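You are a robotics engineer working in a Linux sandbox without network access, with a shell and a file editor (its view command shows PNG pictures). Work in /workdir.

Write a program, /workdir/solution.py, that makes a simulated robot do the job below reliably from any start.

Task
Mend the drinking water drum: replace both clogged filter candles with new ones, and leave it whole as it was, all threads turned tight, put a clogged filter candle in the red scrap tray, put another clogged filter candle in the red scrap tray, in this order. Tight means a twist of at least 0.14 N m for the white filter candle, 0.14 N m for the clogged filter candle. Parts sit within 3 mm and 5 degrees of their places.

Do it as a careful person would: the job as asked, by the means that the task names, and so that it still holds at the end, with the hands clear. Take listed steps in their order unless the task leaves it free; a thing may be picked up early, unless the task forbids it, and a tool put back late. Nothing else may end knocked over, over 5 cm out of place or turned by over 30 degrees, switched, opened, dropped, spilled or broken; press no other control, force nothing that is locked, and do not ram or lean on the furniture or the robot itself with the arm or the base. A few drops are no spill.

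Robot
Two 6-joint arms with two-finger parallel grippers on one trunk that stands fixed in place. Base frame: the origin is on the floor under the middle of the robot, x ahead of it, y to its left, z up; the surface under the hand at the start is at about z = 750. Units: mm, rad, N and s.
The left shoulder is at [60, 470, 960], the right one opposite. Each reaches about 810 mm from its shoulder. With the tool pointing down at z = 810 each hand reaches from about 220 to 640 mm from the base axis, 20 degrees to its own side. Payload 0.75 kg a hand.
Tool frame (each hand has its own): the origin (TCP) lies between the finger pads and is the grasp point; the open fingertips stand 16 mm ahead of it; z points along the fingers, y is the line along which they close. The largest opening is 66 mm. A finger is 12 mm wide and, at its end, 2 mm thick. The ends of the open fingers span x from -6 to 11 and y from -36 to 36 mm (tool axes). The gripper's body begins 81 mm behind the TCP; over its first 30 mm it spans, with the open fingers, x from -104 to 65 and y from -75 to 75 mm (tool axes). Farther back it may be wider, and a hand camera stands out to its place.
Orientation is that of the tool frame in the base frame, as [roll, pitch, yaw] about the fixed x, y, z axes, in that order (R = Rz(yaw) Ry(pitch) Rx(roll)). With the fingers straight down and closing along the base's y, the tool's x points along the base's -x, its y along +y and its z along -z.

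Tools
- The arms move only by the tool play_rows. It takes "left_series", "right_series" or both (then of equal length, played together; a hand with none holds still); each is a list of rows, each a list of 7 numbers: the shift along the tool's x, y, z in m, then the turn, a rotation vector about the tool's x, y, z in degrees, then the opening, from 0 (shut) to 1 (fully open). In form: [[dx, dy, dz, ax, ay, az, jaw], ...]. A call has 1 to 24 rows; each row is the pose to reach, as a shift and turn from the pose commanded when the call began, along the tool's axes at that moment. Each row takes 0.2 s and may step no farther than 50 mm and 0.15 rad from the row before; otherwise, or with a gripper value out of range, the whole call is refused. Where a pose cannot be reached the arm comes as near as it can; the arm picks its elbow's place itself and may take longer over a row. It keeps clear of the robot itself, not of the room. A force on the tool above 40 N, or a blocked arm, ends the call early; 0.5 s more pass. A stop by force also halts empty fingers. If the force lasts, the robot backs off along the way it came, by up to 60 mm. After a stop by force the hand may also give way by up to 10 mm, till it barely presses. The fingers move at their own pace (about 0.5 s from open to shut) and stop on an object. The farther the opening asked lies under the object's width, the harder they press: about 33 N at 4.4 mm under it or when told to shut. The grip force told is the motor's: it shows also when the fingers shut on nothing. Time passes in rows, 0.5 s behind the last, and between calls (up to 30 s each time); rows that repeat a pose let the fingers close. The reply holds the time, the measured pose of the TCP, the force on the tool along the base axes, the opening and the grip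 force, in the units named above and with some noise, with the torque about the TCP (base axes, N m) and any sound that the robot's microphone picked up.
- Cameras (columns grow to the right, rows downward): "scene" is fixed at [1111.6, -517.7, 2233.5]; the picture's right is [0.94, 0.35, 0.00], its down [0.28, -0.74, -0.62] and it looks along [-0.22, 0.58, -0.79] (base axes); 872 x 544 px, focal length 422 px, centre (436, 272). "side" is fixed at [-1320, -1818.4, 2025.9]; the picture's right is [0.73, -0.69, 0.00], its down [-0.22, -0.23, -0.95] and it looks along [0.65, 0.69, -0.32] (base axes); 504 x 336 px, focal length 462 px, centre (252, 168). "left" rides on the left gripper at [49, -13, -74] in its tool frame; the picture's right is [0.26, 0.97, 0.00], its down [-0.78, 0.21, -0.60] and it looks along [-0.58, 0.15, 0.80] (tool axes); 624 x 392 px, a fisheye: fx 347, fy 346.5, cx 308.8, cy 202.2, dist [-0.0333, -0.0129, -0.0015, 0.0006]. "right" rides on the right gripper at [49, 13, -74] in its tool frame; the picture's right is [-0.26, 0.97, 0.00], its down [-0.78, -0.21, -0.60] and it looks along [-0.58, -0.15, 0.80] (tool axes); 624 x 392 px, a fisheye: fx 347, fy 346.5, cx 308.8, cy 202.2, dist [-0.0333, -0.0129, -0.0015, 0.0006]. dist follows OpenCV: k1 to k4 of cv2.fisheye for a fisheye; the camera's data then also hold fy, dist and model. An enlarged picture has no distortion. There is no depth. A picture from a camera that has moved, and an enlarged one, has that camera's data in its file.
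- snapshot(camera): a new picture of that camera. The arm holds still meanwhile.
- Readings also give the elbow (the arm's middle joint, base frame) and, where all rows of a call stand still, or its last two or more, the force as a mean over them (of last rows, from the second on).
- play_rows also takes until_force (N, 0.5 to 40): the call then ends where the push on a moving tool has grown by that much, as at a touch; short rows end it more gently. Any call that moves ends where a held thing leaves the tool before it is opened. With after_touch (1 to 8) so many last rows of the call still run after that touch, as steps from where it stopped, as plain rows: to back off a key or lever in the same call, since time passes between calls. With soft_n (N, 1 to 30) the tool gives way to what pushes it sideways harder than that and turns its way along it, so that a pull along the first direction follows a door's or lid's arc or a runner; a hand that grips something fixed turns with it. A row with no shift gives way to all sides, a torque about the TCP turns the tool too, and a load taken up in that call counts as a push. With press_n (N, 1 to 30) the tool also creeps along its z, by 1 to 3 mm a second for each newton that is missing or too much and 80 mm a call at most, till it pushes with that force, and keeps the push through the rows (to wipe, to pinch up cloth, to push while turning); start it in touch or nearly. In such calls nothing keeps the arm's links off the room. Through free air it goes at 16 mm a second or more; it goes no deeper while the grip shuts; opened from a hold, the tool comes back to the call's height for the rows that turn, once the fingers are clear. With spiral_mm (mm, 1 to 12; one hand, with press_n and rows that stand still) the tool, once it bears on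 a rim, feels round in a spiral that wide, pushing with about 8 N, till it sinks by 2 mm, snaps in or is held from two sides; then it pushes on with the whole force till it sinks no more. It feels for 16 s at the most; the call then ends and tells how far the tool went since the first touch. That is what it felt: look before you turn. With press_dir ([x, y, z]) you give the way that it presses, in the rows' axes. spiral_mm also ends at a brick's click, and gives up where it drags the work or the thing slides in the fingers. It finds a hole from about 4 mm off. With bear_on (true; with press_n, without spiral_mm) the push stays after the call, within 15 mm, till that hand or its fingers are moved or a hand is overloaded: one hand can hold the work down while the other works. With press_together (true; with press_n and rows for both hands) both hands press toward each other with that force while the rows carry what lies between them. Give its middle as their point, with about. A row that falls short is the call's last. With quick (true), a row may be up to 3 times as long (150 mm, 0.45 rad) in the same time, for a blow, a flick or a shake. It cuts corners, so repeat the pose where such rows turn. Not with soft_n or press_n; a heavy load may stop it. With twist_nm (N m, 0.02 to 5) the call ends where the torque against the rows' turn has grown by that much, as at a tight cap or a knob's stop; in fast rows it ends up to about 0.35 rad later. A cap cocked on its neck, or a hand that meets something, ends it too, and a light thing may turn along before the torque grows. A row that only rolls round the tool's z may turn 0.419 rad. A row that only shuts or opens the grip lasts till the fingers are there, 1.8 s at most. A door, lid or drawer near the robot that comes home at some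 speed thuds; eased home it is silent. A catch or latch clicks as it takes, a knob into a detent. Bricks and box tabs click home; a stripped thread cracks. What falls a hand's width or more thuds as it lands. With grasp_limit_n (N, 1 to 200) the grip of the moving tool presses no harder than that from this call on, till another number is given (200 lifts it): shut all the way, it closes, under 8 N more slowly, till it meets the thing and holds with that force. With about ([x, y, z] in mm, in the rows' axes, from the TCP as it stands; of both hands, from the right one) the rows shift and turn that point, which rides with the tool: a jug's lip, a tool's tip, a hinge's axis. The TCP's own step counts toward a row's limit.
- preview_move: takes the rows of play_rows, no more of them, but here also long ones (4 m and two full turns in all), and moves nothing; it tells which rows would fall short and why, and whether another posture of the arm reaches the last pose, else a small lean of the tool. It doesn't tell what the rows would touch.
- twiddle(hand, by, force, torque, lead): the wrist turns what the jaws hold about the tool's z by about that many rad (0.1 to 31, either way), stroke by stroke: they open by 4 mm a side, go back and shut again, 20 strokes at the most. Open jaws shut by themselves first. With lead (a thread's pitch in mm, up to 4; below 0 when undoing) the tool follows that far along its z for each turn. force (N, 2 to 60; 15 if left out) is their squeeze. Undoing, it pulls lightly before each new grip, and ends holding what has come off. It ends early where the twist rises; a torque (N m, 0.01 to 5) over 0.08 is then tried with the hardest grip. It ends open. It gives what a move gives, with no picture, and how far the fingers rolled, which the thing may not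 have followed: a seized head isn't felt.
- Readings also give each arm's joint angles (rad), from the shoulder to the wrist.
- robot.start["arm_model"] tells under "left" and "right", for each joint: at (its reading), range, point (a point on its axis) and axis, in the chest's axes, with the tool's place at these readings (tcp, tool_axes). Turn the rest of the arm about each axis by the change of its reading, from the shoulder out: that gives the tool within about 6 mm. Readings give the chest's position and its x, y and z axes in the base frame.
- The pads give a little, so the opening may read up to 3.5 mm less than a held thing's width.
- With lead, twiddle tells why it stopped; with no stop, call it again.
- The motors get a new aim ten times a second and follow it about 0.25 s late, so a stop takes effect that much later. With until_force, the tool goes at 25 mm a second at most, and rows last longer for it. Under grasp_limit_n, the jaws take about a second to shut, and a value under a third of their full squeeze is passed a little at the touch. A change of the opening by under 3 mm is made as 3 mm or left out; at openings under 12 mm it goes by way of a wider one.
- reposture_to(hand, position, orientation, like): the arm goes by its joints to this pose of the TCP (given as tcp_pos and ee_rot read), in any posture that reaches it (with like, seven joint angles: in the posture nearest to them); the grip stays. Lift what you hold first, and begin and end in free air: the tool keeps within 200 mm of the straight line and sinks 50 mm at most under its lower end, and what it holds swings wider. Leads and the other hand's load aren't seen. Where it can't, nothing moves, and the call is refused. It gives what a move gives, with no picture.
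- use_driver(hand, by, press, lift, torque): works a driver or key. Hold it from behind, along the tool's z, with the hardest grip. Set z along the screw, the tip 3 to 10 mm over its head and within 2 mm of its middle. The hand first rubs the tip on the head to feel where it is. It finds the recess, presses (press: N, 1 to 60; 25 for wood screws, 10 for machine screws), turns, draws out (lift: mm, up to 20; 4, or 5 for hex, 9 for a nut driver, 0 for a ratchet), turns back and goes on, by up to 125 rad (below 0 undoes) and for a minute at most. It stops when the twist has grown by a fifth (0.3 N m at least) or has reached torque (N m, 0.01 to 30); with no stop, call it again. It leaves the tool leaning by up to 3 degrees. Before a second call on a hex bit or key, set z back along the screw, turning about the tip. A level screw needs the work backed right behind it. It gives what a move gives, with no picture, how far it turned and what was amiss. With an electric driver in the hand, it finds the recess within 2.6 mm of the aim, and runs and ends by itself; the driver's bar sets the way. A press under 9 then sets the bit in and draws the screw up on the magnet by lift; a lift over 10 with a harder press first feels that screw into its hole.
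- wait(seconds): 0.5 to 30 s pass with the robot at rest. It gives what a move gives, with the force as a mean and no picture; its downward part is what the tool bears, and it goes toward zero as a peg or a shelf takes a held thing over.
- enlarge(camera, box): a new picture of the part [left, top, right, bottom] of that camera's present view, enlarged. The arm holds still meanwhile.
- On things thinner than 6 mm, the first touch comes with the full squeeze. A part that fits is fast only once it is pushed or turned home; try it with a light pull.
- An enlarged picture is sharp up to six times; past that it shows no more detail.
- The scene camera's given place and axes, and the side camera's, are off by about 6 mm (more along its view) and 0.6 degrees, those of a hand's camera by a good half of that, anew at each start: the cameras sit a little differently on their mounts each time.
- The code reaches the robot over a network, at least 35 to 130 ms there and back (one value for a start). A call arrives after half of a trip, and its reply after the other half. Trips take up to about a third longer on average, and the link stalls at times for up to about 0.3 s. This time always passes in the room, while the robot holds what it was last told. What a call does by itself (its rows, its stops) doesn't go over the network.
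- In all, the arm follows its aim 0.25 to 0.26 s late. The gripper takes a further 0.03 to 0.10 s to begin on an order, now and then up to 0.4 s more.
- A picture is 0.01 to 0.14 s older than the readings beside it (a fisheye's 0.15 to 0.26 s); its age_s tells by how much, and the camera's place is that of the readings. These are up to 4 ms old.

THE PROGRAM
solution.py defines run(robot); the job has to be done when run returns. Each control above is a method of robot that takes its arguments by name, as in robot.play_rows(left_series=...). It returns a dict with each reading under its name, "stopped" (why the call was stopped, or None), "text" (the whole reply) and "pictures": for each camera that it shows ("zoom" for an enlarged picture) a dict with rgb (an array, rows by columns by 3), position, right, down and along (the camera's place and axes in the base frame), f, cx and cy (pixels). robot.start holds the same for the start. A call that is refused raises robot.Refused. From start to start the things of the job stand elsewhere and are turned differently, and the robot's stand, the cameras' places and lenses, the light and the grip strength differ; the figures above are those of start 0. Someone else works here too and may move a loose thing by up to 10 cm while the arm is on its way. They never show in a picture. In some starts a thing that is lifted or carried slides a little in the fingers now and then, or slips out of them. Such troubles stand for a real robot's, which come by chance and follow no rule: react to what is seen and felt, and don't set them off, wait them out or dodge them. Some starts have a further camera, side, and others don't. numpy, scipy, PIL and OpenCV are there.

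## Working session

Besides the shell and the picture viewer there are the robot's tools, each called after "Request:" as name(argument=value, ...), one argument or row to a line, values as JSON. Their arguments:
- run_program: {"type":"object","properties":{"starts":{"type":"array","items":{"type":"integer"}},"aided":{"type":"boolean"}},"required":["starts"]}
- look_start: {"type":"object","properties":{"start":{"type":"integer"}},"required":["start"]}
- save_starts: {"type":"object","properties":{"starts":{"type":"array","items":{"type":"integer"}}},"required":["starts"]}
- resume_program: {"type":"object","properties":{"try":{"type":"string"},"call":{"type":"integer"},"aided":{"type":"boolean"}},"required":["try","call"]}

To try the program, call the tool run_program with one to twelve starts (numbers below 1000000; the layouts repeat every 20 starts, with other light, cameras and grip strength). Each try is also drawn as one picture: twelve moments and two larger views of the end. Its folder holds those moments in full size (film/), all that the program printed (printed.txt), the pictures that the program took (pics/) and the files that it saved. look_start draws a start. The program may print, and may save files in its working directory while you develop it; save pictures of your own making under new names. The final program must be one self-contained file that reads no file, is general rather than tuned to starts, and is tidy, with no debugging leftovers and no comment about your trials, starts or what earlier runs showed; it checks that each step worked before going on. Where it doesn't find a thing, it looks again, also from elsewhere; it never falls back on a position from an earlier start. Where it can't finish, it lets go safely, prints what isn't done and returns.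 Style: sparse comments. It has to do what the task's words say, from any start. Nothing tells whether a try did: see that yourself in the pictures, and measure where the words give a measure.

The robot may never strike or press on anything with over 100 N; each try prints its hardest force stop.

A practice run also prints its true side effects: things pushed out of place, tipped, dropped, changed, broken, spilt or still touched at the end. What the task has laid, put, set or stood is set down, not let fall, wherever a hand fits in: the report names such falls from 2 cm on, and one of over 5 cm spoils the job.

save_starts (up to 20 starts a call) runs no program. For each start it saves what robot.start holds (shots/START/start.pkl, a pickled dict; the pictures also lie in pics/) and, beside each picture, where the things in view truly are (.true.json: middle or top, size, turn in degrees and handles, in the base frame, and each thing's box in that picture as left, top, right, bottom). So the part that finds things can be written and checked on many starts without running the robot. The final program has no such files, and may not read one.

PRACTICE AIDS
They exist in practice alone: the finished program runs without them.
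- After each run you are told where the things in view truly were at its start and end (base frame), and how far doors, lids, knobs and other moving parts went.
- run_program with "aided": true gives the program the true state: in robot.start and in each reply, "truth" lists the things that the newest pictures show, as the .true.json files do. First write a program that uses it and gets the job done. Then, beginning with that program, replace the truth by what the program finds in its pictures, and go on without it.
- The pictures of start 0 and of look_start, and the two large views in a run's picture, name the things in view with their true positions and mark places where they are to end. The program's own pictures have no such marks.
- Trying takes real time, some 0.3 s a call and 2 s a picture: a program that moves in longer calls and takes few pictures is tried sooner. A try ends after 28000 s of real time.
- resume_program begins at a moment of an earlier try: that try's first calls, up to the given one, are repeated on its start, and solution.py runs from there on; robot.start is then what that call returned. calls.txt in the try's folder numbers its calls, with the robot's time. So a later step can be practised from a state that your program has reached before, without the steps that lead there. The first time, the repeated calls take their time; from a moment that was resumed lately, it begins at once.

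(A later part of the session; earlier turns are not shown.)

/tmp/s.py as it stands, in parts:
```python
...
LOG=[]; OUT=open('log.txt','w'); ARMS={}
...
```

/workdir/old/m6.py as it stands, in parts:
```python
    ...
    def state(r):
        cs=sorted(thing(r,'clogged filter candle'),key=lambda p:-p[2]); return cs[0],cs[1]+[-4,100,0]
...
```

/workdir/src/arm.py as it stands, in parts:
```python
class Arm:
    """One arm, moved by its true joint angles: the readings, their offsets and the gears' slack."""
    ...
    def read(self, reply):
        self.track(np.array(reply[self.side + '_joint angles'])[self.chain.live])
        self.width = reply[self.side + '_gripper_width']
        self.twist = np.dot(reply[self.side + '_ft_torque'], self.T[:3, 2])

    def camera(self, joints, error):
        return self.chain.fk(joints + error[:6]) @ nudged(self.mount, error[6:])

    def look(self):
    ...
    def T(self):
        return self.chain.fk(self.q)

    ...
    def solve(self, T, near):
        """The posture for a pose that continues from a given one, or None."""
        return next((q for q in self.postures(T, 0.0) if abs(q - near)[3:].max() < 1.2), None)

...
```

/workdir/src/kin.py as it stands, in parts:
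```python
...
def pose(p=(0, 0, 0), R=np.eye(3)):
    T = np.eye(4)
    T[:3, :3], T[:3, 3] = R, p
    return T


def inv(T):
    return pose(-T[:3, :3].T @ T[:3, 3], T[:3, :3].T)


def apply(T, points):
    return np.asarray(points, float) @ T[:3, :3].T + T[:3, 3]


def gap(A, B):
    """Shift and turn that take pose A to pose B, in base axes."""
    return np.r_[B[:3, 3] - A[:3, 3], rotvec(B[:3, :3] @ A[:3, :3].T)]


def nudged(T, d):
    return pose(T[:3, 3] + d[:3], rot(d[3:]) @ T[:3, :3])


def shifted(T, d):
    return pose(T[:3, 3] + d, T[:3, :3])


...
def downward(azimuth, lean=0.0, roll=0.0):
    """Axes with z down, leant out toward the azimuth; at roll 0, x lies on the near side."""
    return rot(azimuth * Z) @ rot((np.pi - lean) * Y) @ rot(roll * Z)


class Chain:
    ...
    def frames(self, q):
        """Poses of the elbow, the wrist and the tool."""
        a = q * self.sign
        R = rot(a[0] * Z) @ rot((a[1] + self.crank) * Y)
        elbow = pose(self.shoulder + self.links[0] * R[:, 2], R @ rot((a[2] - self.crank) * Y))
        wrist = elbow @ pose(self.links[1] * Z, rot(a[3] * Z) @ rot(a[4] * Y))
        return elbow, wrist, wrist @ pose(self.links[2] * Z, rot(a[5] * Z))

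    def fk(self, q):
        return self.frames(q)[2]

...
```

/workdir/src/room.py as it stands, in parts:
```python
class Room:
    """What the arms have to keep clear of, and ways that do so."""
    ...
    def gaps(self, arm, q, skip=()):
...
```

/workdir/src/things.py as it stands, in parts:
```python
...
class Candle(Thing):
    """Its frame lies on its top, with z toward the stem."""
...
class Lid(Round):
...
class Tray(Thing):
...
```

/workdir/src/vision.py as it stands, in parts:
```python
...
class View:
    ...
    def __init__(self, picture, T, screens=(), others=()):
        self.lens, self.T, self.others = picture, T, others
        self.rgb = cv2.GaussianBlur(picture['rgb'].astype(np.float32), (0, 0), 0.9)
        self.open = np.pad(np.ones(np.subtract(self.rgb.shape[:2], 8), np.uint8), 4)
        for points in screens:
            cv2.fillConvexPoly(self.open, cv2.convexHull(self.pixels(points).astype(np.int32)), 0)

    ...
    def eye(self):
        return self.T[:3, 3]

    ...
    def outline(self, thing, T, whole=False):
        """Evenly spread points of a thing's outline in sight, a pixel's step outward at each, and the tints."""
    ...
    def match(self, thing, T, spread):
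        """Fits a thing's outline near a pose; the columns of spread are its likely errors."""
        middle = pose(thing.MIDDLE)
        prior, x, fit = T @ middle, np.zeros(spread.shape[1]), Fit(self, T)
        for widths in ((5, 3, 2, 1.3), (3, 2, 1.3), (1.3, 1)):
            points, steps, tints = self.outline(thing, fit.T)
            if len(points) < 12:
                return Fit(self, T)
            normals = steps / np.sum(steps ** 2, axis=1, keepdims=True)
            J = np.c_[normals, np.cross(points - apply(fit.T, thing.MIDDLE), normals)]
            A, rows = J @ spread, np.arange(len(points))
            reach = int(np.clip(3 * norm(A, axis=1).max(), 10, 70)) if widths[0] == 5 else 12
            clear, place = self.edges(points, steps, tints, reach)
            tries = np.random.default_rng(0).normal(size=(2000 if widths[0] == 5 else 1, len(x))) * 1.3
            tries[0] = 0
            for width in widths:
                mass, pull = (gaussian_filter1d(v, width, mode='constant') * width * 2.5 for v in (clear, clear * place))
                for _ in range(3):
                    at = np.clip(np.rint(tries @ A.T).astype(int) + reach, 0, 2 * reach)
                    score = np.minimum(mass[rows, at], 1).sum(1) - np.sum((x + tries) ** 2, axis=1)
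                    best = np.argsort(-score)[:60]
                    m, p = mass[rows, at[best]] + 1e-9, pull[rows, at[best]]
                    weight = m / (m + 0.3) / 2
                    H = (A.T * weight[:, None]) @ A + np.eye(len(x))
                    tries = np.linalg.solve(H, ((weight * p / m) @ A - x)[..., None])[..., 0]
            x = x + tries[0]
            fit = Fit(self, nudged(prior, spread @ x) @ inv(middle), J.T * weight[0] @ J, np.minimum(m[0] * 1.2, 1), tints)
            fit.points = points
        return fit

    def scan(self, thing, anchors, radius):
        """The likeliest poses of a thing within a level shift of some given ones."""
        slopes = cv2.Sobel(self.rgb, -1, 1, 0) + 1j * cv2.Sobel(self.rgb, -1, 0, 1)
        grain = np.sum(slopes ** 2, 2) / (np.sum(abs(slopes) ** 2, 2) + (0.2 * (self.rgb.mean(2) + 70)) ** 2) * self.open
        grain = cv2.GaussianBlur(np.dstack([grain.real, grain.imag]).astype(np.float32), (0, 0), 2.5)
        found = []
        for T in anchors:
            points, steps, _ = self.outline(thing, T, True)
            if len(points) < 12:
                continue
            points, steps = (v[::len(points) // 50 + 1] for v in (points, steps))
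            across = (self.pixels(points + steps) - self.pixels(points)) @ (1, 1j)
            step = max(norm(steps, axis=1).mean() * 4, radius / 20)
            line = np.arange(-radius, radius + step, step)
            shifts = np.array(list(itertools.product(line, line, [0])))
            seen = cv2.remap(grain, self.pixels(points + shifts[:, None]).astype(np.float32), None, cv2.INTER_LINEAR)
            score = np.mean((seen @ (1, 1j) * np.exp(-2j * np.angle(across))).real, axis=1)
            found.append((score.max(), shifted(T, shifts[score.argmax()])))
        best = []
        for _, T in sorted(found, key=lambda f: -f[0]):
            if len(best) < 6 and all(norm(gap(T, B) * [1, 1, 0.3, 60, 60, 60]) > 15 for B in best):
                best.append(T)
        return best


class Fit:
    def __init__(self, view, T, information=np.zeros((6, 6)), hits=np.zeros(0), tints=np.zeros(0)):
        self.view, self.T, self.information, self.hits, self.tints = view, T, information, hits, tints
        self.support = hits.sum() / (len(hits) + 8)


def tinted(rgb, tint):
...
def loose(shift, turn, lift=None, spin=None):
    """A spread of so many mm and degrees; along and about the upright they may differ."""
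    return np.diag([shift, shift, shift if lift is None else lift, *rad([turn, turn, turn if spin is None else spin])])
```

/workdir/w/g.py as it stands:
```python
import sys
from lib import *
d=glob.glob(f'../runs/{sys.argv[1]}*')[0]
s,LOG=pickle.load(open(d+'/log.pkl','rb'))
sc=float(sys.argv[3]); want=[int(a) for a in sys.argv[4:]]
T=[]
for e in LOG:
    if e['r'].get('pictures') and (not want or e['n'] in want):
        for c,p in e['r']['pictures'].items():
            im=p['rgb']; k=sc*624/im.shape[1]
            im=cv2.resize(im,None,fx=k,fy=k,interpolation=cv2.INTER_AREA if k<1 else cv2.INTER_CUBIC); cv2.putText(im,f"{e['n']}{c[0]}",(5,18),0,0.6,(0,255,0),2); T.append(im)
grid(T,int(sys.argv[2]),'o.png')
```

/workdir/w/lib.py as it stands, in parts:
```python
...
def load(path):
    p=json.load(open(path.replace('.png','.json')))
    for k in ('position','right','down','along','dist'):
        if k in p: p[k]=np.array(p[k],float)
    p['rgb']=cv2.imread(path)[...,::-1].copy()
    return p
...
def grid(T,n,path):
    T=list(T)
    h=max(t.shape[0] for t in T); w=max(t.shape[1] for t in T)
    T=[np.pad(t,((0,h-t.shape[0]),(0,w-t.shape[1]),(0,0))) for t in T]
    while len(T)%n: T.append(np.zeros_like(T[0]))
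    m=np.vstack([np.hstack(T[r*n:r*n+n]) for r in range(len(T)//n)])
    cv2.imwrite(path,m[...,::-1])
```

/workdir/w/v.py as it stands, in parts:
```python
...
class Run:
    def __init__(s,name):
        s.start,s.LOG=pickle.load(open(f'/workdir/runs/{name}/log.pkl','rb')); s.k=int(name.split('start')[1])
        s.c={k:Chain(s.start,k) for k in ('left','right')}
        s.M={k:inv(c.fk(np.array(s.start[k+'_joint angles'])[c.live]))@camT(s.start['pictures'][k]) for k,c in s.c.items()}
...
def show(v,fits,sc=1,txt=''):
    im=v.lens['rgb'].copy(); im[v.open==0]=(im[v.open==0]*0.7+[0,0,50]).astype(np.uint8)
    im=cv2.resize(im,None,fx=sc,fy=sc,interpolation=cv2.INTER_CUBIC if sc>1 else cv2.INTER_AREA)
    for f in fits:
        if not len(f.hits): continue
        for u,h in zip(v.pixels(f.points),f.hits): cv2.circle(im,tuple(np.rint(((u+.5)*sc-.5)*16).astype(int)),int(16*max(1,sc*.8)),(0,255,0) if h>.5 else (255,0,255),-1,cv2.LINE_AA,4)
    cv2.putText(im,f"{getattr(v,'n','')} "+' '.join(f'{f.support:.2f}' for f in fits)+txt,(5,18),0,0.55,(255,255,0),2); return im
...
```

Request:
run_program(
  starts=[0,1,2,4,5,7,8,9,10,11,12,19],
  aided=true,
)

```text
start 0: the program ran to its end; ended at 88 s after 54 calls; force stops 0; side effects: none; picture: runs/012_start0/film.png
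truly, at the start (base frame, mm): drum lid middle [430.0, 250.0, 930.0], turned -90.0 degrees; white filter candle middle [335.0, -195.0, 826.0], turned -90.0 degrees; white filter candle middle [335.0, -285.0, 826.0], turned -90.0 degrees; scrap top [473.0, -235.0, 763.0], turned -90.0 degrees; filter drum middle [430.0, 250.0, 838.0], turned -90.0 degrees; red scrap tray middle [473.0, -235.0, 786.0], turned -90.0 degrees; filter board middle [565.0, 50.0, 762.0], turned -90.0 degrees
truly, at the end (base frame, mm): drum lid middle [430.0, 250.0, 930.0], turned -90.0 degrees; white filter candle middle [335.0, -195.0, 826.0], turned -90.0 degrees; white filter candle middle [335.0, -285.0, 826.0], turned -90.0 degrees; scrap top [473.0, -235.0, 763.0], turned -90.0 degrees

start 1: the program ran to its end; ended at 73 s after 50 calls; force stops 0; side effects: none; picture: runs/012_start1/film.png
truly, at the start (base frame, mm): drum lid middle [430.0, 150.0, 930.0], turned -90.0 degrees; white filter candle middle [335.0, -295.0, 826.0], turned -90.0 degrees; white filter candle middle [335.0, -385.0, 826.0], turned -90.0 degrees; scrap top [473.0, -335.0, 763.0], turned -90.0 degrees; red scrap tray middle [473.0, -335.0, 786.0], turned -90.0 degrees; filter drum middle [430.0, 150.0, 838.0], turned -90.0 degrees; filter board middle [565.0, -50.0, 762.0], turned -90.0 degrees
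truly, at the end (base frame, mm): drum lid middle [430.0, 150.0, 930.0], turned -90.0 degrees; white filter candle middle [335.0, -295.0, 826.0], turned -90.0 degrees; white filter candle middle [335.0, -385.0, 826.0], turned -90.0 degrees; scrap top [473.0, -335.0, 763.0], turned -90.0 degrees

start 2: the program ran to its end; ended at 89 s after 52 calls; force stops 0; side effects: none; picture: runs/012_start2/film.png
truly, at the start (base frame, mm): drum lid middle [530.0, 250.0, 930.0], turned -90.0 degrees; white filter candle middle [435.0, -195.0, 826.0], turned -90.0 degrees; white filter candle middle [435.0, -285.0, 826.0], turned -90.0 degrees; scrap top [573.0, -235.0, 763.0], turned -90.0 degrees; filter drum middle [530.0, 250.0, 838.0], turned -90.0 degrees; red scrap tray middle [573.0, -235.0, 786.0], turned -90.0 degrees
truly, at the end (base frame, mm): drum lid middle [530.0, 250.0, 930.0], turned -90.0 degrees; white filter candle middle [435.0, -195.0, 826.0], turned -90.0 degrees; white filter candle middle [435.0, -285.0, 826.0], turned -90.0 degrees; scrap top [573.0, -235.0, 763.0], turned -90.0 degrees

start 4: the program ran to its end; ended at 88 s after 56 calls; force stops 0; side effects: none; picture: runs/012_start4/film.png
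truly, at the start (base frame, mm): drum lid middle [430.0, 250.0, 930.0], turned -90.0 degrees; white filter candle middle [335.0, -195.0, 826.0], turned -90.0 degrees; white filter candle middle [335.0, -285.0, 826.0], turned -90.0 degrees; scrap top [473.0, -235.0, 763.0], turned -90.0 degrees; filter drum middle [430.0, 250.0, 838.0], turned -90.0 degrees; red scrap tray middle [473.0, -235.0, 786.0], turned -90.0 degrees; filter board middle [565.0, 50.0, 762.0], turned -90.0 degrees
truly, at the end (base frame, mm): drum lid middle [430.0, 250.0, 930.0], turned -90.0 degrees; white filter candle middle [335.0, -195.0, 826.0], turned -90.0 degrees; white filter candle middle [335.0, -285.0, 826.0], turned -90.0 degrees; scrap top [473.0, -235.0, 763.0], turned -90.0 degrees

start 5: the program ran to its end; ended at 70 s after 48 calls; force stops 0; side effects: none; picture: runs/012_start5/film.png
truly, at the start (base frame, mm): drum lid middle [480.0, 350.0, 930.0], turned -90.0 degrees; white filter candle middle [385.0, -95.0, 826.0], turned -90.0 degrees; white filter candle middle [385.0, -185.0, 826.0], turned -90.0 degrees; scrap top [523.0, -135.0, 763.0], turned -90.0 degrees; red scrap tray middle [523.0, -135.0, 786.0], turned -90.0 degrees; filter drum middle [480.0, 350.0, 838.0], turned -90.0 degrees
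truly, at the end (base frame, mm): drum lid middle [480.0, 350.0, 930.0], turned -90.0 degrees; white filter candle middle [385.0, -95.0, 826.0], turned -90.0 degrees; white filter candle middle [385.0, -185.0, 826.0], turned -90.0 degrees; scrap top [523.0, -135.0, 763.0], turned -90.0 degrees

start 7: the program ran to its end; ended at 74 s after 46 calls; force stops 0; side effects: none; picture: runs/012_start7/film.png
truly, at the start (base frame, mm): drum lid middle [430.0, 350.0, 930.0], turned -90.0 degrees; white filter candle middle [335.0, -95.0, 826.0], turned -90.0 degrees; white filter candle middle [335.0, -185.0, 826.0], turned -90.0 degrees; scrap top [473.0, -135.0, 763.0], turned -90.0 degrees; red scrap tray middle [473.0, -135.0, 786.0], turned -90.0 degrees; filter drum middle [430.0, 350.0, 838.0], turned -90.0 degrees
truly, at the end (base frame, mm): drum lid middle [430.0, 350.0, 930.0], turned -90.0 degrees; white filter candle middle [335.0, -95.0, 826.0], turned -90.0 degrees; white filter candle middle [335.0, -185.0, 826.0], turned -90.0 degrees; scrap top [473.0, -135.0, 763.0], turned -90.0 degrees

start 8: the program ran to its end; ended at 77 s after 50 calls; force stops 0; side effects: none; picture: runs/012_start8/film.png
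truly, at the start (base frame, mm): drum lid middle [480.0, 350.0, 930.0], turned -90.0 degrees; white filter candle middle [385.0, -95.0, 826.0], turned -90.0 degrees; white filter candle middle [385.0, -185.0, 826.0], turned -90.0 degrees; scrap top [523.0, -135.0, 763.0], turned -90.0 degrees; filter drum middle [480.0, 350.0, 838.0], turned -90.0 degrees; red scrap tray middle [523.0, -135.0, 786.0], turned -90.0 degrees
truly, at the end (base frame, mm): drum lid middle [480.0, 350.0, 930.0], turned -90.0 degrees; white filter candle middle [385.0, -95.0, 826.0], turned -90.0 degrees; white filter candle middle [385.0, -185.0, 826.0], turned -90.0 degrees; scrap top [523.0, -135.0, 763.0], turned -90.0 degrees

start 9: the program ran to its end; ended at 85 s after 54 calls; force stops 0; side effects: none; picture: runs/012_start9/film.png
truly, at the start (base frame, mm): drum lid middle [430.0, 250.0, 930.0], turned -90.0 degrees; white filter candle middle [335.0, -195.0, 826.0], turned -90.0 degrees; white filter candle middle [335.0, -285.0, 826.0], turned -90.0 degrees; scrap top [473.0, -235.0, 763.0], turned -90.0 degrees; filter drum middle [430.0, 250.0, 838.0], turned -90.0 degrees; red scrap tray middle [473.0, -235.0, 786.0], turned -90.0 degrees; filter board middle [565.0, 50.0, 762.0], turned -90.0 degrees
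truly, at the end (base frame, mm): drum lid middle [430.0, 250.0, 930.0], turned -90.0 degrees; white filter candle middle [335.0, -195.0, 826.0], turned -90.0 degrees; white filter candle middle [335.0, -285.0, 826.0], turned -90.0 degrees; scrap top [473.0, -235.0, 763.0], turned -90.0 degrees

start 10: the program ran to its end; ended at 92 s after 50 calls; force stops 0; side effects: none; picture: runs/012_start10/film.png
truly, at the start (base frame, mm): drum lid middle [530.0, 150.0, 930.0], turned -90.0 degrees; white filter candle middle [435.0, -295.0, 826.0], turned -90.0 degrees; white filter candle middle [435.0, -385.0, 826.0], turned -90.0 degrees; scrap top [573.0, -335.0, 763.0], turned -90.0 degrees
truly, at the end (base frame, mm): drum lid middle [530.0, 150.0, 930.0], turned -90.0 degrees; white filter candle middle [435.0, -295.0, 826.0], turned -90.0 degrees; white filter candle middle [435.0, -385.0, 826.0], turned -90.0 degrees; scrap top [573.0, -335.0, 763.0], turned -90.0 degrees

start 11: the program ran to its end; ended at 93 s after 53 calls; force stops 0; side effects: none; picture: runs/012_start11/film.png
truly, at the start (base frame, mm): drum lid middle [480.0, 200.0, 930.0], turned -90.0 degrees; white filter candle middle [385.0, -245.0, 826.0], turned -90.0 degrees; white filter candle middle [385.0, -335.0, 826.0], turned -90.0 degrees; scrap top [523.0, -285.0, 763.0], turned -90.0 degrees; filter drum middle [480.0, 200.0, 838.0], turned -90.0 degrees; red scrap tray middle [523.0, -285.0, 786.0], turned -90.0 degrees; filter board middle [615.0, 0.0, 762.0], turned -90.0 degrees
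truly, at the end (base frame, mm): drum lid middle [480.0, 200.0, 930.0], turned -90.0 degrees; white filter candle middle [385.0, -245.0, 826.0], turned -90.0 degrees; white filter candle middle [385.0, -335.0, 826.0], turned -90.0 degrees; scrap top [523.0, -285.0, 763.0], turned -90.0 degrees

start 12: the program ran to its end; ended at 80 s after 47 calls; force stops 0; side effects: none; picture: runs/012_start12/film.png
truly, at the start (base frame, mm): drum lid middle [530.0, 300.0, 930.0], turned -90.0 degrees; white filter candle middle [435.0, -145.0, 826.0], turned -90.0 degrees; white filter candle middle [435.0, -235.0, 826.0], turned -90.0 degrees; scrap top [573.0, -185.0, 763.0], turned -90.0 degrees; red scrap tray middle [573.0, -185.0, 786.0], turned -90.0 degrees
truly, at the end (base frame, mm): drum lid middle [530.0, 300.0, 930.0], turned -90.0 degrees; white filter candle middle [435.0, -145.0, 826.0], turned -90.0 degrees; white filter candle middle [435.0, -235.0, 826.0], turned -90.0 degrees; scrap top [573.0, -185.0, 763.0], turned -90.0 degrees

start 19: the program ran to its end; ended at 79 s after 49 calls; force stops 1, the hardest at 40 N; side effects: none; picture: runs/012_start19/film.png
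truly, at the start (base frame, mm): drum lid middle [530.0, 350.0, 930.0], turned -90.0 degrees; white filter candle middle [435.0, -95.0, 826.0], turned -90.0 degrees; white filter candle middle [435.0, -185.0, 826.0], turned -90.0 degrees; scrap top [573.0, -135.0, 763.0], turned -90.0 degrees; red scrap tray middle [573.0, -135.0, 786.0], turned -90.0 degrees
truly, at the end (base frame, mm): drum lid middle [530.0, 350.0, 930.0], turned -90.0 degrees; white filter candle middle [435.0, -95.0, 826.0], turned -90.0 degrees; white filter candle middle [435.0, -185.0, 826.0], turned -90.0 degrees; scrap top [573.0, -135.0, 763.0], turned -90.0 degrees; red scrap tray middle [573.0, -135.0, 786.0], turned -90.0 degrees
```

```bash
cd /workdir/runs; grep -n -B3 -A2 -i "stop" 012_start19/log.txt | cut -c1-330; grep -h -v '^#' 012_*/log.txt | cut -c1-150 | sort | uniq -c | sort -rn | head -30; cd ../w; python g.py 012_start19 6 0.5
```

```text
22-#22 snapshot left 
23-#23 t34.7 repo l 0  [438.1, 65.4, 998.2] q [ 0.72  0.4   1.3  -2.81 -1.02  2.53] F [15.3, -13.8, 0.5] M [-0.23, -0.15, 0.11] w 66.1
24-#24 snapshot left 
25:#25 t37.4 repo l 0  [494.6, 13.5, 1149.1] q [ 0.79  0.27  1.46 -1.67 -0.07  1.79] F [-1.9, 4.1, 1.8] M [-0.07, 0.09, -0.22] w 65.0 stops so far: 1, the hardest at 40 N stopped (left hand): the force on the tool passed its limit at 40 N (the readings are from after the stop) (hand on the other arm); the commanded pose is now t
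26:#26 t39.4 repo r 0  [360.1, -310.5, 1158.8] q [ 0.49 -0.04  1.28  0.    1.85 -0.27] F [11.0, 7.3, 10.2] M [-0.22, 0.25, -0.04] w 66.1 stops so far: 1, the hardest at 40 N
27-#27 snapshot right 
28:#28 t41.7 repo r 0  [343.3, -74.4, 992.6] q [ 1.32  0.41  1.59 -1.14  1.35 -1.69] F [0.4, 1.4, 4.8] M [-0.09, 0.06, -0.34] w 66.1 stops so far: 1, the hardest at 40 N
29-#29 snapshot right 
30:#30 t44.1 repo r 0  [397.4, -219.9, 966.9] q [0.64 0.19 1.64 0.   1.24 0.14] F [12.5, 10.0, 0.8] M [-0.25, 0.22, 0.08] w 66.1 stops so far: 1, the hardest at 40 N
31:#31 t46.3 repo r 0  [534.3, -322.8, 975.5] q [-0.04  0.36  1.69  1.13  1.13  1.96] F [1.7, -0.8, 5.4] M [0.02, 0.1, 0.35] w 66.1 stops so far: 1, the hardest at 40 N
32-#32 snapshot right 
33:#33 t51.5 repo r 0  [397.5, -217.1, 1023.3] q [ 0.5  -0.19  2.15 -2.41 -0.48 -1.82] F [11.0, 4.3, -0.1] M [0.13, -0.08, -0.21] w 66.1 stops so far: 1, the hardest at 40 N
34-#34 snapshot right 
35:#35 t56.1 repo r 0  [431.0, -249.6, 968.3] q [ 0.3   0.1   1.88 -2.48 -0.95  2.9 ] F [-11.8, -2.7, -1.8] M [0.05, -0.29, -0.18] w 66.1 stops so far: 1, the hardest at 40 N
36-#36 snapshot right 
37:#37 t61.1 repo r 0  [451.1, -86.6, 959.3] q [ 1.01  0.55  1.26 -0.74  1.22 -2.35] F [-7.4, -16.0, -1.8] M [0.17, -0.19, 0.21] w 66.1 stops so far: 1, the hardest at 40 N
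38-#38 snapshot right 
39:#39 t63.3 repo r 0  [426.3, -129.0, 1188.9] q [ 1.    0.12  1.25 -0.74  1.21 -2.36] F [3.9, 7.4, 2.6] M [-0.13, 0.28, -0.14] w 66.1 stops so far: 1, the hardest at 40 N
40:#40 t66.9 repo r 0  [482.3, -274.5, 1223.2] q [ 0.31  0.01  1.19 -2.84 -1.27  0.75] F [6.2, 2.6, -2.2] M [0.24, -0.25, 0.02] w 66.1 stops so far: 1, the hardest at 40 N
41:#41 t68.2 repo r 0  [545.9, -255.7, 994.2] q [ 0.31  0.46  1.19 -2.84 -1.28  0.72] F [2.9, 1.6, 4.7] M [-0.07, 0.31, 0.1] w 66.1 stops so far: 1, the hardest at 40 N
42-#42 snapshot right 
43:#43 t72.9 repo r 0  [486.2, -149.6, 1052.0] q [0.53 0.44 1.02 0.3  1.42 1.67] F [0.4, 0.7, -7.8] M [0.07, -0.32, -0.08] w 66.1 stops so far: 1, the hardest at 40 N
44-#44 snapshot right 
45:#45 t74.2 repo r 0  [482.8, -109.9, 969.9] q [ 0.72  0.53  1.13 -0.04  1.21  2.04] F [2.7, 2.1, 5.2] M [-0.11, 0.27, 0.0] w 66.1 stops so far: 1, the hardest at 40 N
46-#46 snapshot right 
47:#47 t76.8 repo r 0  [485.2, -216.2, 967.7] q [ 0.36  0.47  1.28  0.46  1.39 -0.04] F [16.6, 6.6, -0.1] M [-0.05, -0.31, -0.1] w 66.1 stops so far: 1, the hardest at 40 N
48-#48 snapshot right 
49-no view
50-no view
51:#49 t79.1 repo r 0  [325.9, -325.2, 1268.6] q [ 0.5  -0.42  1.4  -0.01  1.5   0.01] F [7.6, 2.6, 9.6] M [0.22, -0.2, 0.09] w 66.1 stops so far: 1, the hardest at 40 N
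52-real 09:41:07 09:46:15
     11 no view
      1 real 09:42:50 09:48:00
      1 real 09:42:50 09:47:55
      1 real 09:42:49 09:48:10
      1 real 09:42:44 09:47:20
      1 real 09:41:07 09:46:48
      1 real 09:41:07 09:46:15
      1 real 09:41:01 09:45:49
      1 real 09:41:00 09:45:40
      1 real 09:39:36 09:45:12
      1 real 09:39:36 09:44:32
      1 real 09:39:35 09:45:05
      1 real 09:39:33 09:44:37
```

View /workdir/w/o.png

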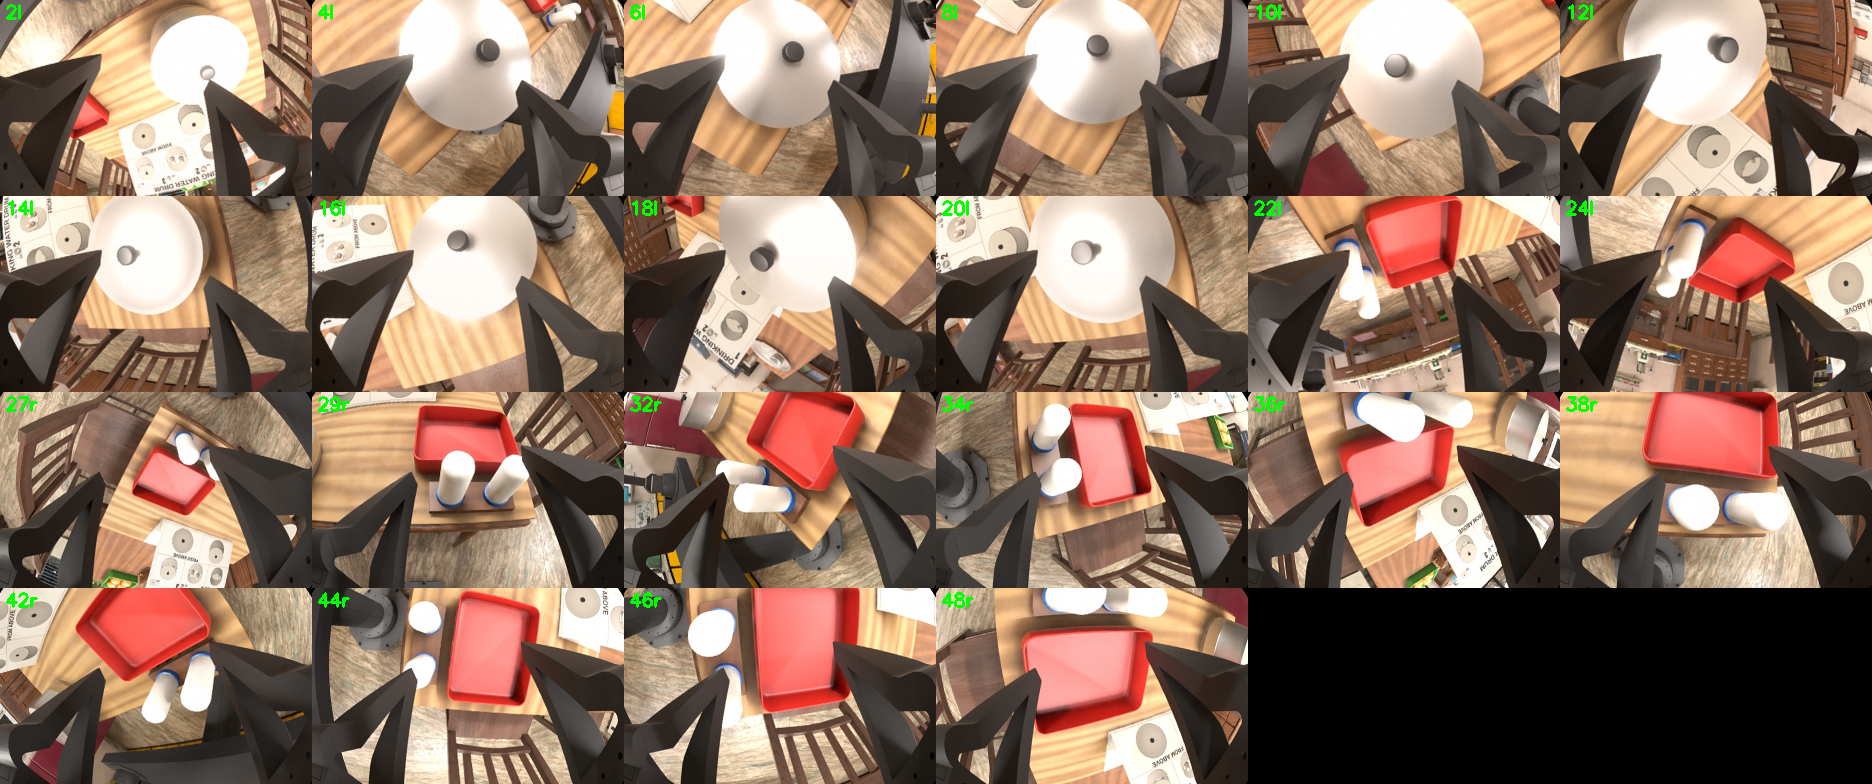

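```bash
cd /workdir/w; sed -n 25p ../runs/012_start19/log.txt | cut -c120-700; cat > t15.py <<'E'
from v import *
for f in ('arm','room'): exec(open(f'/workdir/src/{f}.py').read())
r=Run('012_start19')
class Rb: start=r.start
room=Room(Rb); L,R=room.arms
e=r.LOG[24]; a=e['arms']['left']['raw']; b=np.array(e['kw']['like'])[L.chain.live]; print(a,b,'R',R.raw,R.T[:3,3],R.chain.frames(R.q)[0][:3,3],R.chain.frames(R.q)[1][:3,3])
for s in np.linspace(0,0.6,13):
    q=a+(b-a)*s; g=room.gaps(L,q); print(round(s,2),q,L.chain.fk(q)[:3,3],g.min().round(),g.argmin())
print(e['r']['text'])
E
python t15.py; ls ../runs/012_start19/film
```

```text
.22] w 65.0 stops so far: 1, the hardest at 40 N stopped (left hand): the force on the tool passed its limit at 40 N (the readings are from after the stop) (hand on the other arm); the commanded pose is now the measured one
[ 0.71  0.41  1.3  -2.8  -1.02  2.53] [ 0.49 -0.44  1.4   0.01  1.51 -0.01] R [1.1  0.63 0.64 0.   1.89 1.1 ] [ 289.07  -15.33 1054.96] [ 161.58 -268.53 1166.64] [ 290.89  -12.58 1254.66]
0.0 [ 0.71  0.41  1.3  -2.8  -1.02  2.53] [439.49  65.77 997.84] 51.0 14
0.05 [ 0.7   0.36  1.31 -2.66 -0.9   2.41] [ 449.04   45.53 1039.58] 47.0 14
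0.1 [ 0.69  0.32  1.31 -2.52 -0.77  2.28] [ 459.98   33.13 1085.84] 39.0 7
0.15 [ 0.68  0.28  1.32 -2.38 -0.64  2.15] [ 471.8    29.48 1134.49] 33.0 6
0.2 [ 0.67  0.24  1.32 -2.24 -0.52  2.02] [ 483.9    34.91 1183.23] 46.0 6
0.25 [ 0.66  0.19  1.32 -2.1  -0.39  1.9 ] [ 495.63   49.11 1229.8 ] 77.0 7
0.3 [ 0.65  0.15  1.33 -1.96 -0.26  1.77] [ 506.35   71.17 1272.1 ] 104.0 8
0.35 [ 0.64  0.11  1.33 -1.82 -0.14  1.64] [ 515.42   99.66 1308.38] 122.0 8
0.4 [ 0.63  0.07  1.34 -1.68 -0.01  1.51] [ 522.3   132.77 1337.32] 143.0 8
0.45 [ 0.61  0.02  1.34 -1.54  0.11  1.39] [ 526.49  168.43 1358.16] 166.0 8
0.5 [ 0.6  -0.02  1.35 -1.4   0.24  1.26] [ 527.55  204.52 1370.69] 189.0 8
0.55 [ 0.59 -0.06  1.35 -1.26  0.37  1.13] [ 525.16  238.97 1375.25] 210.0 8
0.6 [ 0.58 -0.1   1.36 -1.12  0.49  1.  ] [ 519.    269.98 1372.71] 227.0 21
t: 37.4
left_tcp_pos: [494.6, 13.5, 1149.1]
left_ee_rot: [-2.497, 1.354, 2.937]
left_force: [-1.9, 4.1, 1.8]
left_ft_torque: [-0.07, 0.09, -0.22]
left_gripper_width: 65.0
left_gripper_force: 0.1
left_joint angles: [0.787, 0.272, 0.0, 1.464, -1.672, -0.072, 1.791]
left_elbow: [157.1, 371.9, 1232.9]
right_tcp_pos: [305.3, -24.0, 1067.2]
right_ee_rot: [3.137, 0.03, 3.086]
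right_force: [-6.2, -7.7, -8.4]
right_ft_torque: [0.43, -0.23, -0.02]
right_gripper_width: 66.1
right_gripper_force: 0.0
right_joint angles: [1.077, 0.613, 0.0, 0.634, -0.024, 1.878, 1.124]
right_elbow: [165.1, -275.0, 1171.0]
chest position: [-0.2, -0.1, 960.2]
chest axes: [[1.0, 0.0002, 0.0], [-0.0002, 1.0, 0.0002], [0.0, -0.0002, 1.0]]
stops so far: 1, the hardest at 40 N
stopped (left hand): the force on the tool passed its limit at 40 N (the readings are from after the stop) (hand on the other arm); the commanded pose is now the measured one
00_0s.png
01_5s.png
02_13s.png
03_23s.png
04_29s.png
05_35s.png
06_51s.png
07_61s.png
08_67s.png
09_73s.png
10_79s.png
11_79s.png
```

```bash
cd /workdir
python - <<'E'
s=open('src/vision.py').read()
s=s.replace('''        return best


class Fit''','''        return best

    def find(self, thing, anchors, radius):
        """Fits of a thing around some poses, the best first."""
        fits = [self.match(thing, T, loose(6, 3)) for T in self.scan(thing, anchors, radius)]
        return sorted((f for f in fits if f.sure), key=lambda f: -f.hits.sum() * f.support)


class Fit''')
s=s.replace('''            fit = Fit(self, nudged(prior, spread @ x) @ inv(middle), J.T * weight[0] @ J, np.minimum(m[0] * 1.2, 1), tints)
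''','''            fit = Fit(self, thing, nudged(prior, spread @ x) @ inv(middle), J.T * weight[0] @ J, np.minimum(m[0] * 1.2, 1), tints)
''').replace("Fit(self, T)","Fit(self, thing, T)")
s=s.replace('''    def __init__(self, view, T, information=np.zeros((6, 6)), hits=np.zeros(0), tints=np.zeros(0)):
        self.view, self.T, self.information, self.hits, self.tints = view, T, information, hits, tints
        self.support = hits.sum() / (len(hits) + 8)
''','''    def __init__(self, view, thing, T, information=np.zeros((6, 6)), hits=np.zeros(0), tints=np.zeros(0)):
        self.view, self.thing, self.T, self.information, self.hits, self.tints = view, thing, T, information, hits, tints
        self.support = hits.sum() / (len(hits) + 8)
        self.sure = self.support > 0.5
''')
open('src/vision.py','w').write(s)
E
cat > src/survey.py <<'E'


def calibrate(arms, fits):
    """Finds the arms' errors and the places of standing things that agree best with the pictures."""
    things = list(dict.fromkeys(fit.thing for fit in fits))
    views = list(dict.fromkeys(fit.view for fit in fits))
    standing, weights = loose(100, 0.1, 0.7, 20), []
    for fit in fits:
        lever = np.eye(6)
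        lever[:3, 3:] = np.cross(np.eye(3), apply(fit.T, fit.thing.MIDDLE) - fit.view.eye).T
        noise = lever @ loose(1.2, 0.2)
        values, vectors = np.linalg.eigh(fit.information @ np.linalg.inv(np.eye(6) + noise @ noise.T @ fit.information))
        weights.append(np.sqrt(np.maximum(values, 0))[:, None] * vectors.T)

    def unpack(x):
        places = {t: nudged(t.T, standing @ d) for t, d in zip(things, x[24:].reshape(-1, 6))}
        return dict(zip(arms, x[:24].reshape(2, 12) * Arm.ERROR)), places

    def misfits(x):
        errors, places = unpack(x)
        back = {view: view.T @ inv(view.arm.camera(view.joints, errors[view.arm])) for view in views}
        return np.array([w @ gap(f.T @ pose(f.thing.MIDDLE), back[f.view] @ places[f.thing] @ pose(f.thing.MIDDLE))
                         for f, w in zip(fits, weights)])

    x = np.r_[np.ravel([arm.error / Arm.ERROR for arm in arms]), np.zeros(6 * len(things))]
    for tolerance in (1e4, 300, 100, 30, 15):
        r = misfits(x)
        J = np.array([(misfits(x + 1e-3 * e) - r).ravel() * 1e3 for e in np.eye(len(x))])
        trust = np.repeat(1 / (1 + np.sum(r ** 2, axis=1) / tolerance), 6)
        x = x - np.linalg.solve(J * trust @ J.T + np.eye(len(x)), J * trust @ r.ravel() + x)
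    errors, places = unpack(x)
    for arm in arms:
        arm.error = errors[arm]
    for thing in things:
        thing.T = places[thing]
    r = np.sum(misfits(x) ** 2, axis=1)
    for view in views:
        view.T = view.arm.camera(view.joints, view.arm.error)
    return r
E
cat >> w/v.py <<'E'
for f in ('arm','room','survey'): exec(open(f'/workdir/src/{f}.py').read())
def replay(name):
    "room and all hand views of a run, as Arm.look builds them (with zero errors unless logged)"
    start,LOG=pickle.load(open(f'/workdir/runs/{name}/log.pkl','rb'))
    class Rb: pass
    Rb.start=start; room=Room(Rb); views=[]
    for e in LOG:
        if e['name']=='snapshot' and e['kw']['camera'] in ('left','right'):
            side=e['kw']['camera']; a=room.arms[side=='right']; st=e['arms'][side]
            a.raw,a.slack,a.width=st['raw'],st['slack'],st['width']; a.error=st.get('error',np.zeros(12)); Rb.snapshot=lambda camera: e['r']
            v=a.look(); v.n=e['n']; v.truth=e['r'].get('truth',[]); v.raw=a.raw; v.state=st; v.entry=e; views.append(v)
    return room,views
DS={0:(430,250),1:(430,150),2:(530,250),4:(430,250),5:(480,350),7:(430,350),8:(480,350),9:(430,250),10:(530,150),11:(480,200),12:(530,300),19:(530,350)}
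def truths(k):
    D=np.r_[DS[k],759.]
    return [Lid(pose(D+150*Z)),Tray(pose(D+[43,-485,0])),*[Candle(pose(D+[-95,y,131],downward(0)),True) for y in (-535,-445)]]
E
cat > w/t16.py <<'E'
from v import *
for k in map(int,sys.argv[1:]):
    room,views=replay(f'012_start{k}'); T=truths(k); lid,tray,*wh=T; fits=[]; t0=time.time(); ims=[]
    for v in views:
        v.others=T; F=[]
        for t in T:
            if len(v.outline(t,t.T)[0])<25: continue
            f=v.find(t,[shifted(t.T,h*Z) for h in (-15,0,15)],40 if t in wh else 60)
            if f: F.append(f[0])
        fits+=F; ims.append(show(v,F,0.5))
    t1=time.time(); r=calibrate(room.arms,fits); print(k,'t',round(t1-t0),round(time.time()-t1),len(fits),'chi',np.median(r).round(1),(r>30).sum())
    for it in range(2):
        fits=[f for v in views for t in T for f in [v.match(t,t.T,loose(3,0.7))] if f.sure]
        r=calibrate(room.arms,fits); print('  ',len(fits),'chi',np.median(r).round(1),(r>30).sum(),[(t.p-u.p).round(1).tolist() for t,u in zip(T,truths(k))])
    for a in room.arms: print('  ',np.degrees(a.error[:6]),a.error[6:9],np.degrees(a.error[9:]))
    pickle.dump([a.error for a in room.arms],open(f'err{k}.pkl','wb'))
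grid(ims,6,'o.png')
E
cd w; export OMP_NUM_THREADS=1 OPENBLAS_NUM_THREADS=1; python t16.py 8 2 19
```

```text
8 t 6 3 43 chi 11.7 6
   48 chi 2.7 0 [[-4.0, 2.8, 1.5], [-1.6, -2.8, -1.8], [-2.4, -2.3, 0.6], [-2.2, -1.8, 0.9]]
   48 chi 2.4 0 [[-4.2, 2.6, 1.8], [-2.0, -2.9, -2.0], [-2.5, -2.4, 0.7], [-2.3, -2.0, 1.2]]
   [ 1.8  -0.2   0.16 -4.77  0.39 -0.95] [3.04 1.37 0.48] [-0.18 -0.19 -0.01]
   [ 1.24 -0.14  0.78 -4.14 -0.42  0.94] [-2.26  1.82  0.43] [-0.23 -0.19 -0.02]
2 t 6 3 50 chi 15.8 9
   58 chi 1.8 0 [[-5.3, -3.0, 1.6], [-4.1, -2.8, -2.8], [-5.3, -1.7, 0.8], [-5.1, -1.7, 0.7]]
   59 chi 1.6 0 [[-5.2, -2.7, 2.0], [-4.1, -2.6, -3.2], [-5.4, -1.5, 0.8], [-5.1, -1.6, 0.7]]
   [-0.86  0.03 -0.13  2.98  1.02  3.31] [-3.19 -0.05  1.16] [ 0.15  0.13 -0.04]
   [ 0.35  0.22 -0.23 -1.48  1.84  0.01] [ 0.19 -0.94 -1.56] [ 0.06 -0.08  0.01]
19 t 5 3 44 chi 45.2 33
   50 chi 1.7 0 [[10.3, -1.2, 0.8], [8.0, -6.4, -2.2], [6.4, -4.7, 0.9], [7.6, -4.9, 1.1]]
   49 chi 1.7 0 [[10.3, -1.4, 1.0], [7.8, -6.6, -2.4], [6.3, -4.9, 1.0], [7.6, -5.3, 1.2]]
   [ 1.61  0.46 -0.94 -3.24 -2.09 -1.95] [-0.63  1.18  3.27] [-0.12 -0.27  0.02]
   [-0.76  0.21 -0.23 -0.53 -0.16  0.1 ] [ 0.29 -0.76  0.81] [ 0.3  -0.1   0.01]
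```

View /workdir/w/o.png

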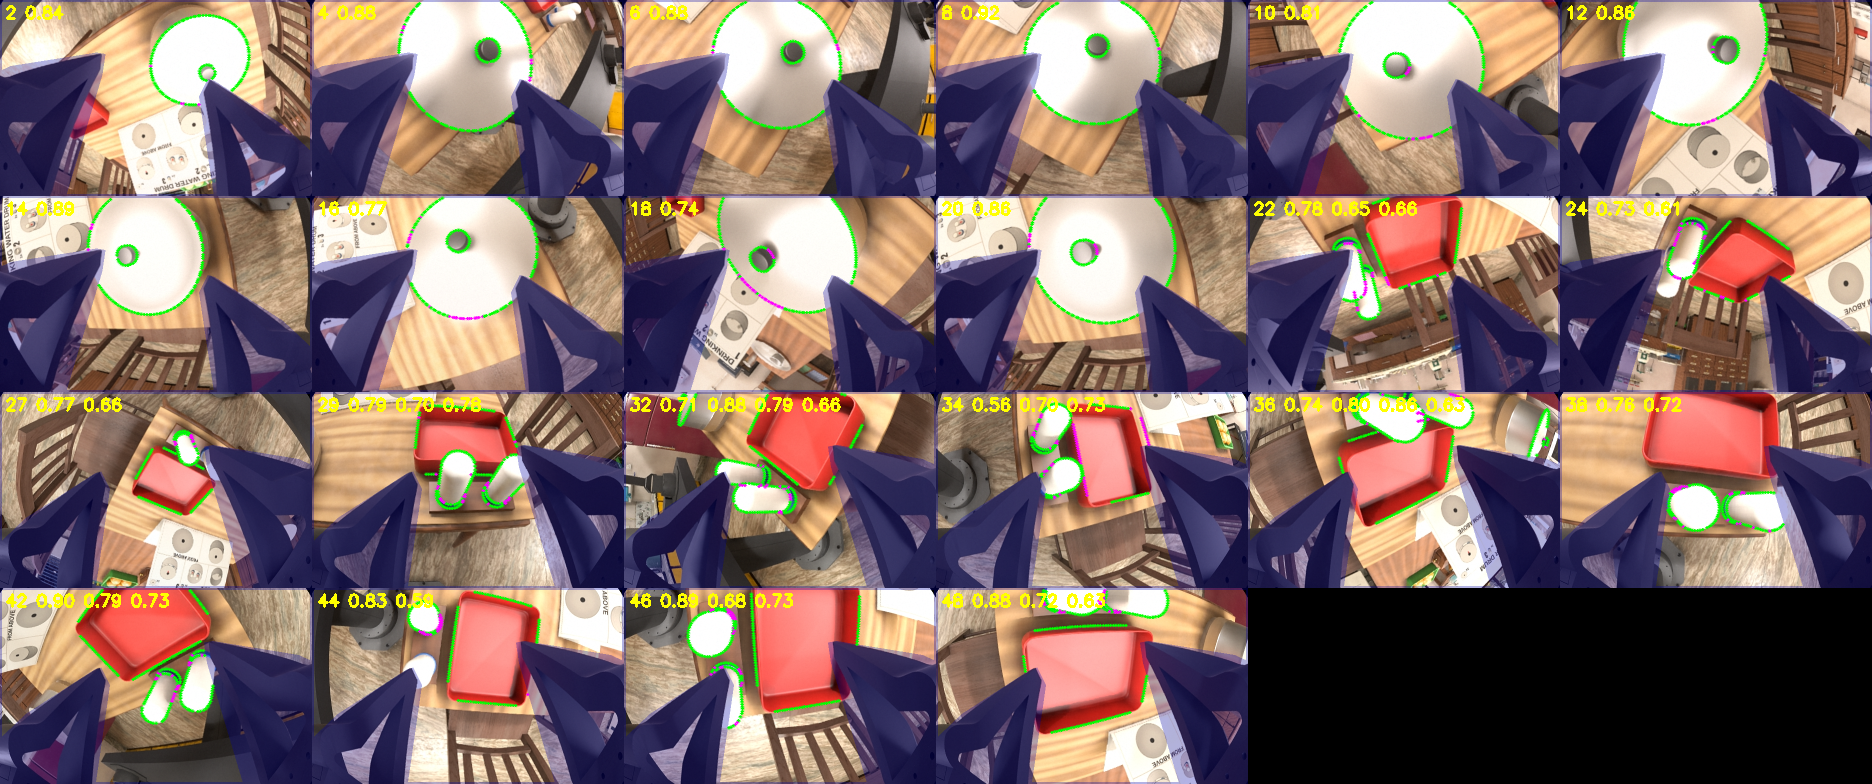

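```bash
cd /workdir/w; export OMP_NUM_THREADS=1 OPENBLAS_NUM_THREADS=1; (python t16.py 0 1 4 5 7 > a.txt &  python t16.py 9 10 11 12 > b.txt; wait); cat a.txt b.txt | grep -v chi
cat > t17.py <<'E'
from v import *
out={}
for k in DS:
    room,views=replay(f'012_start{k}'); T=truths(k); E=pickle.load(open(f'err{k}.pkl','rb'))
    for a,e in zip(room.arms,E): a.error=e
    for v in views: v.T=v.arm.camera(v.joints,v.arm.error); v.others=T
    for it in range(3):
        fits=[f for v in views for t in T for f in [v.match(t,t.T,loose(4,1.5) if it==0 else loose(4,1.2))] if f.support>0.6 and len(f.hits)>40]
        if it<2: r=calibrate(room.arms,fits)
    prev={}
    rows=[]
    for v in views:
        rows.append(dict(side=v.arm.side,raw=v.raw,slack=v.state['slack'],n=v.n,cmd=v.state['command'],T=v.T,fits=[(T.index(f.thing),f.T,f.information) for f in fits if f.view is v]))
    out[k]=dict(rows=rows,err=[a.error for a in room.arms],chains=[a.chain.__dict__ for a in room.arms],mounts=[a.mount for a in room.arms])
pickle.dump(out,open('cal.pkl','wb'))
E
python t17.py
```

```text
   [-0.51 -0.05 -0.1   0.51  0.13  1.63] [-0.54 -0.32  2.91] [-0.02  0.29 -0.02]
   [-0.76  0.08 -0.41  2.76 -0.43 -3.79] [ 2.23 -1.11 -1.16] [ 0.21  0.02 -0.03]
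   [ 0.54  0.19  0.63 -1.43 -1.74  0.15] [ 3.34 -0.61 -2.45] [-0.24 -0.1  -0.01]
   [ 0.52  0.59 -1.1  -1.42  1.37  0.42] [-1.5   0.58 -2.76] [ 0.01 -0.17 -0.01]
   [-1.73 -0.41  0.23  2.81  2.39  0.57] [-0.4  -3.52  2.55] [-0.16  0.25  0.03]
   [ 0.73  0.05 -0.18 -0.11 -1.07  3.75] [ 5.03  2.21 -2.03] [-0.12  0.01  0.04]
   [-1.15 -0.32  0.38  2.81  1.59  1.02] [1.06 3.49 1.36] [-0.47 -0.02 -0.06]
   [-0.81  0.29 -0.35  2.09  1.72 -0.68] [-4.11 -0.65 -3.08] [ 0.11 -0.41 -0.02]
   [-0.94 -0.38  0.25  1.06  1.24  0.71] [ 1.51 -2.16  4.48] [ 0.05 -0.19  0.01]
   [ 1.61  0.49 -0.78 -2.71 -0.96 -2.12] [ 3.64 -1.11 -3.76] [-0.43 -0.15 -0.  ]
   [ 1.6   0.81 -0.94 -4.24 -0.7  -1.63] [-1.53 -0.52  4.65] [0.12 0.54 0.04]
   [ 0.46  0.44 -0.47 -1.41 -0.14 -0.55] [-3.31 -3.03  1.65] [-0.   -0.14  0.02]
   [-0.17 -0.29  0.24 -0.03 -1.05 -0.74] [-3.17  0.79  1.16] [-0.03 -0.07  0.01]
   [-0.41  0.4  -0.59  1.34 -1.25  1.05] [-0.69 -0.8   1.39] [-0.2   0.22  0.02]
   [-0.06 -0.14 -0.02  0.35 -0.37  0.95] [-1.58 -1.24  3.87] [ 0.43 -0.01  0.01]
   [ 0.38  0.08 -0.42 -1.38  0.74 -1.69] [ 1.77 -3.38 -3.42] [-0.14 -0.02  0.02]
   [-0.88 -0.34  0.51  0.05  0.79 -2.94] [-2.26 -0.85  1.2 ] [-0.04 -0.    0.06]
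   [ 1.4   0.48 -0.86 -1.77 -1.58 -1.43] [ 3.52 -0.04 -1.56] [ 0.09 -0.23 -0.01]
```

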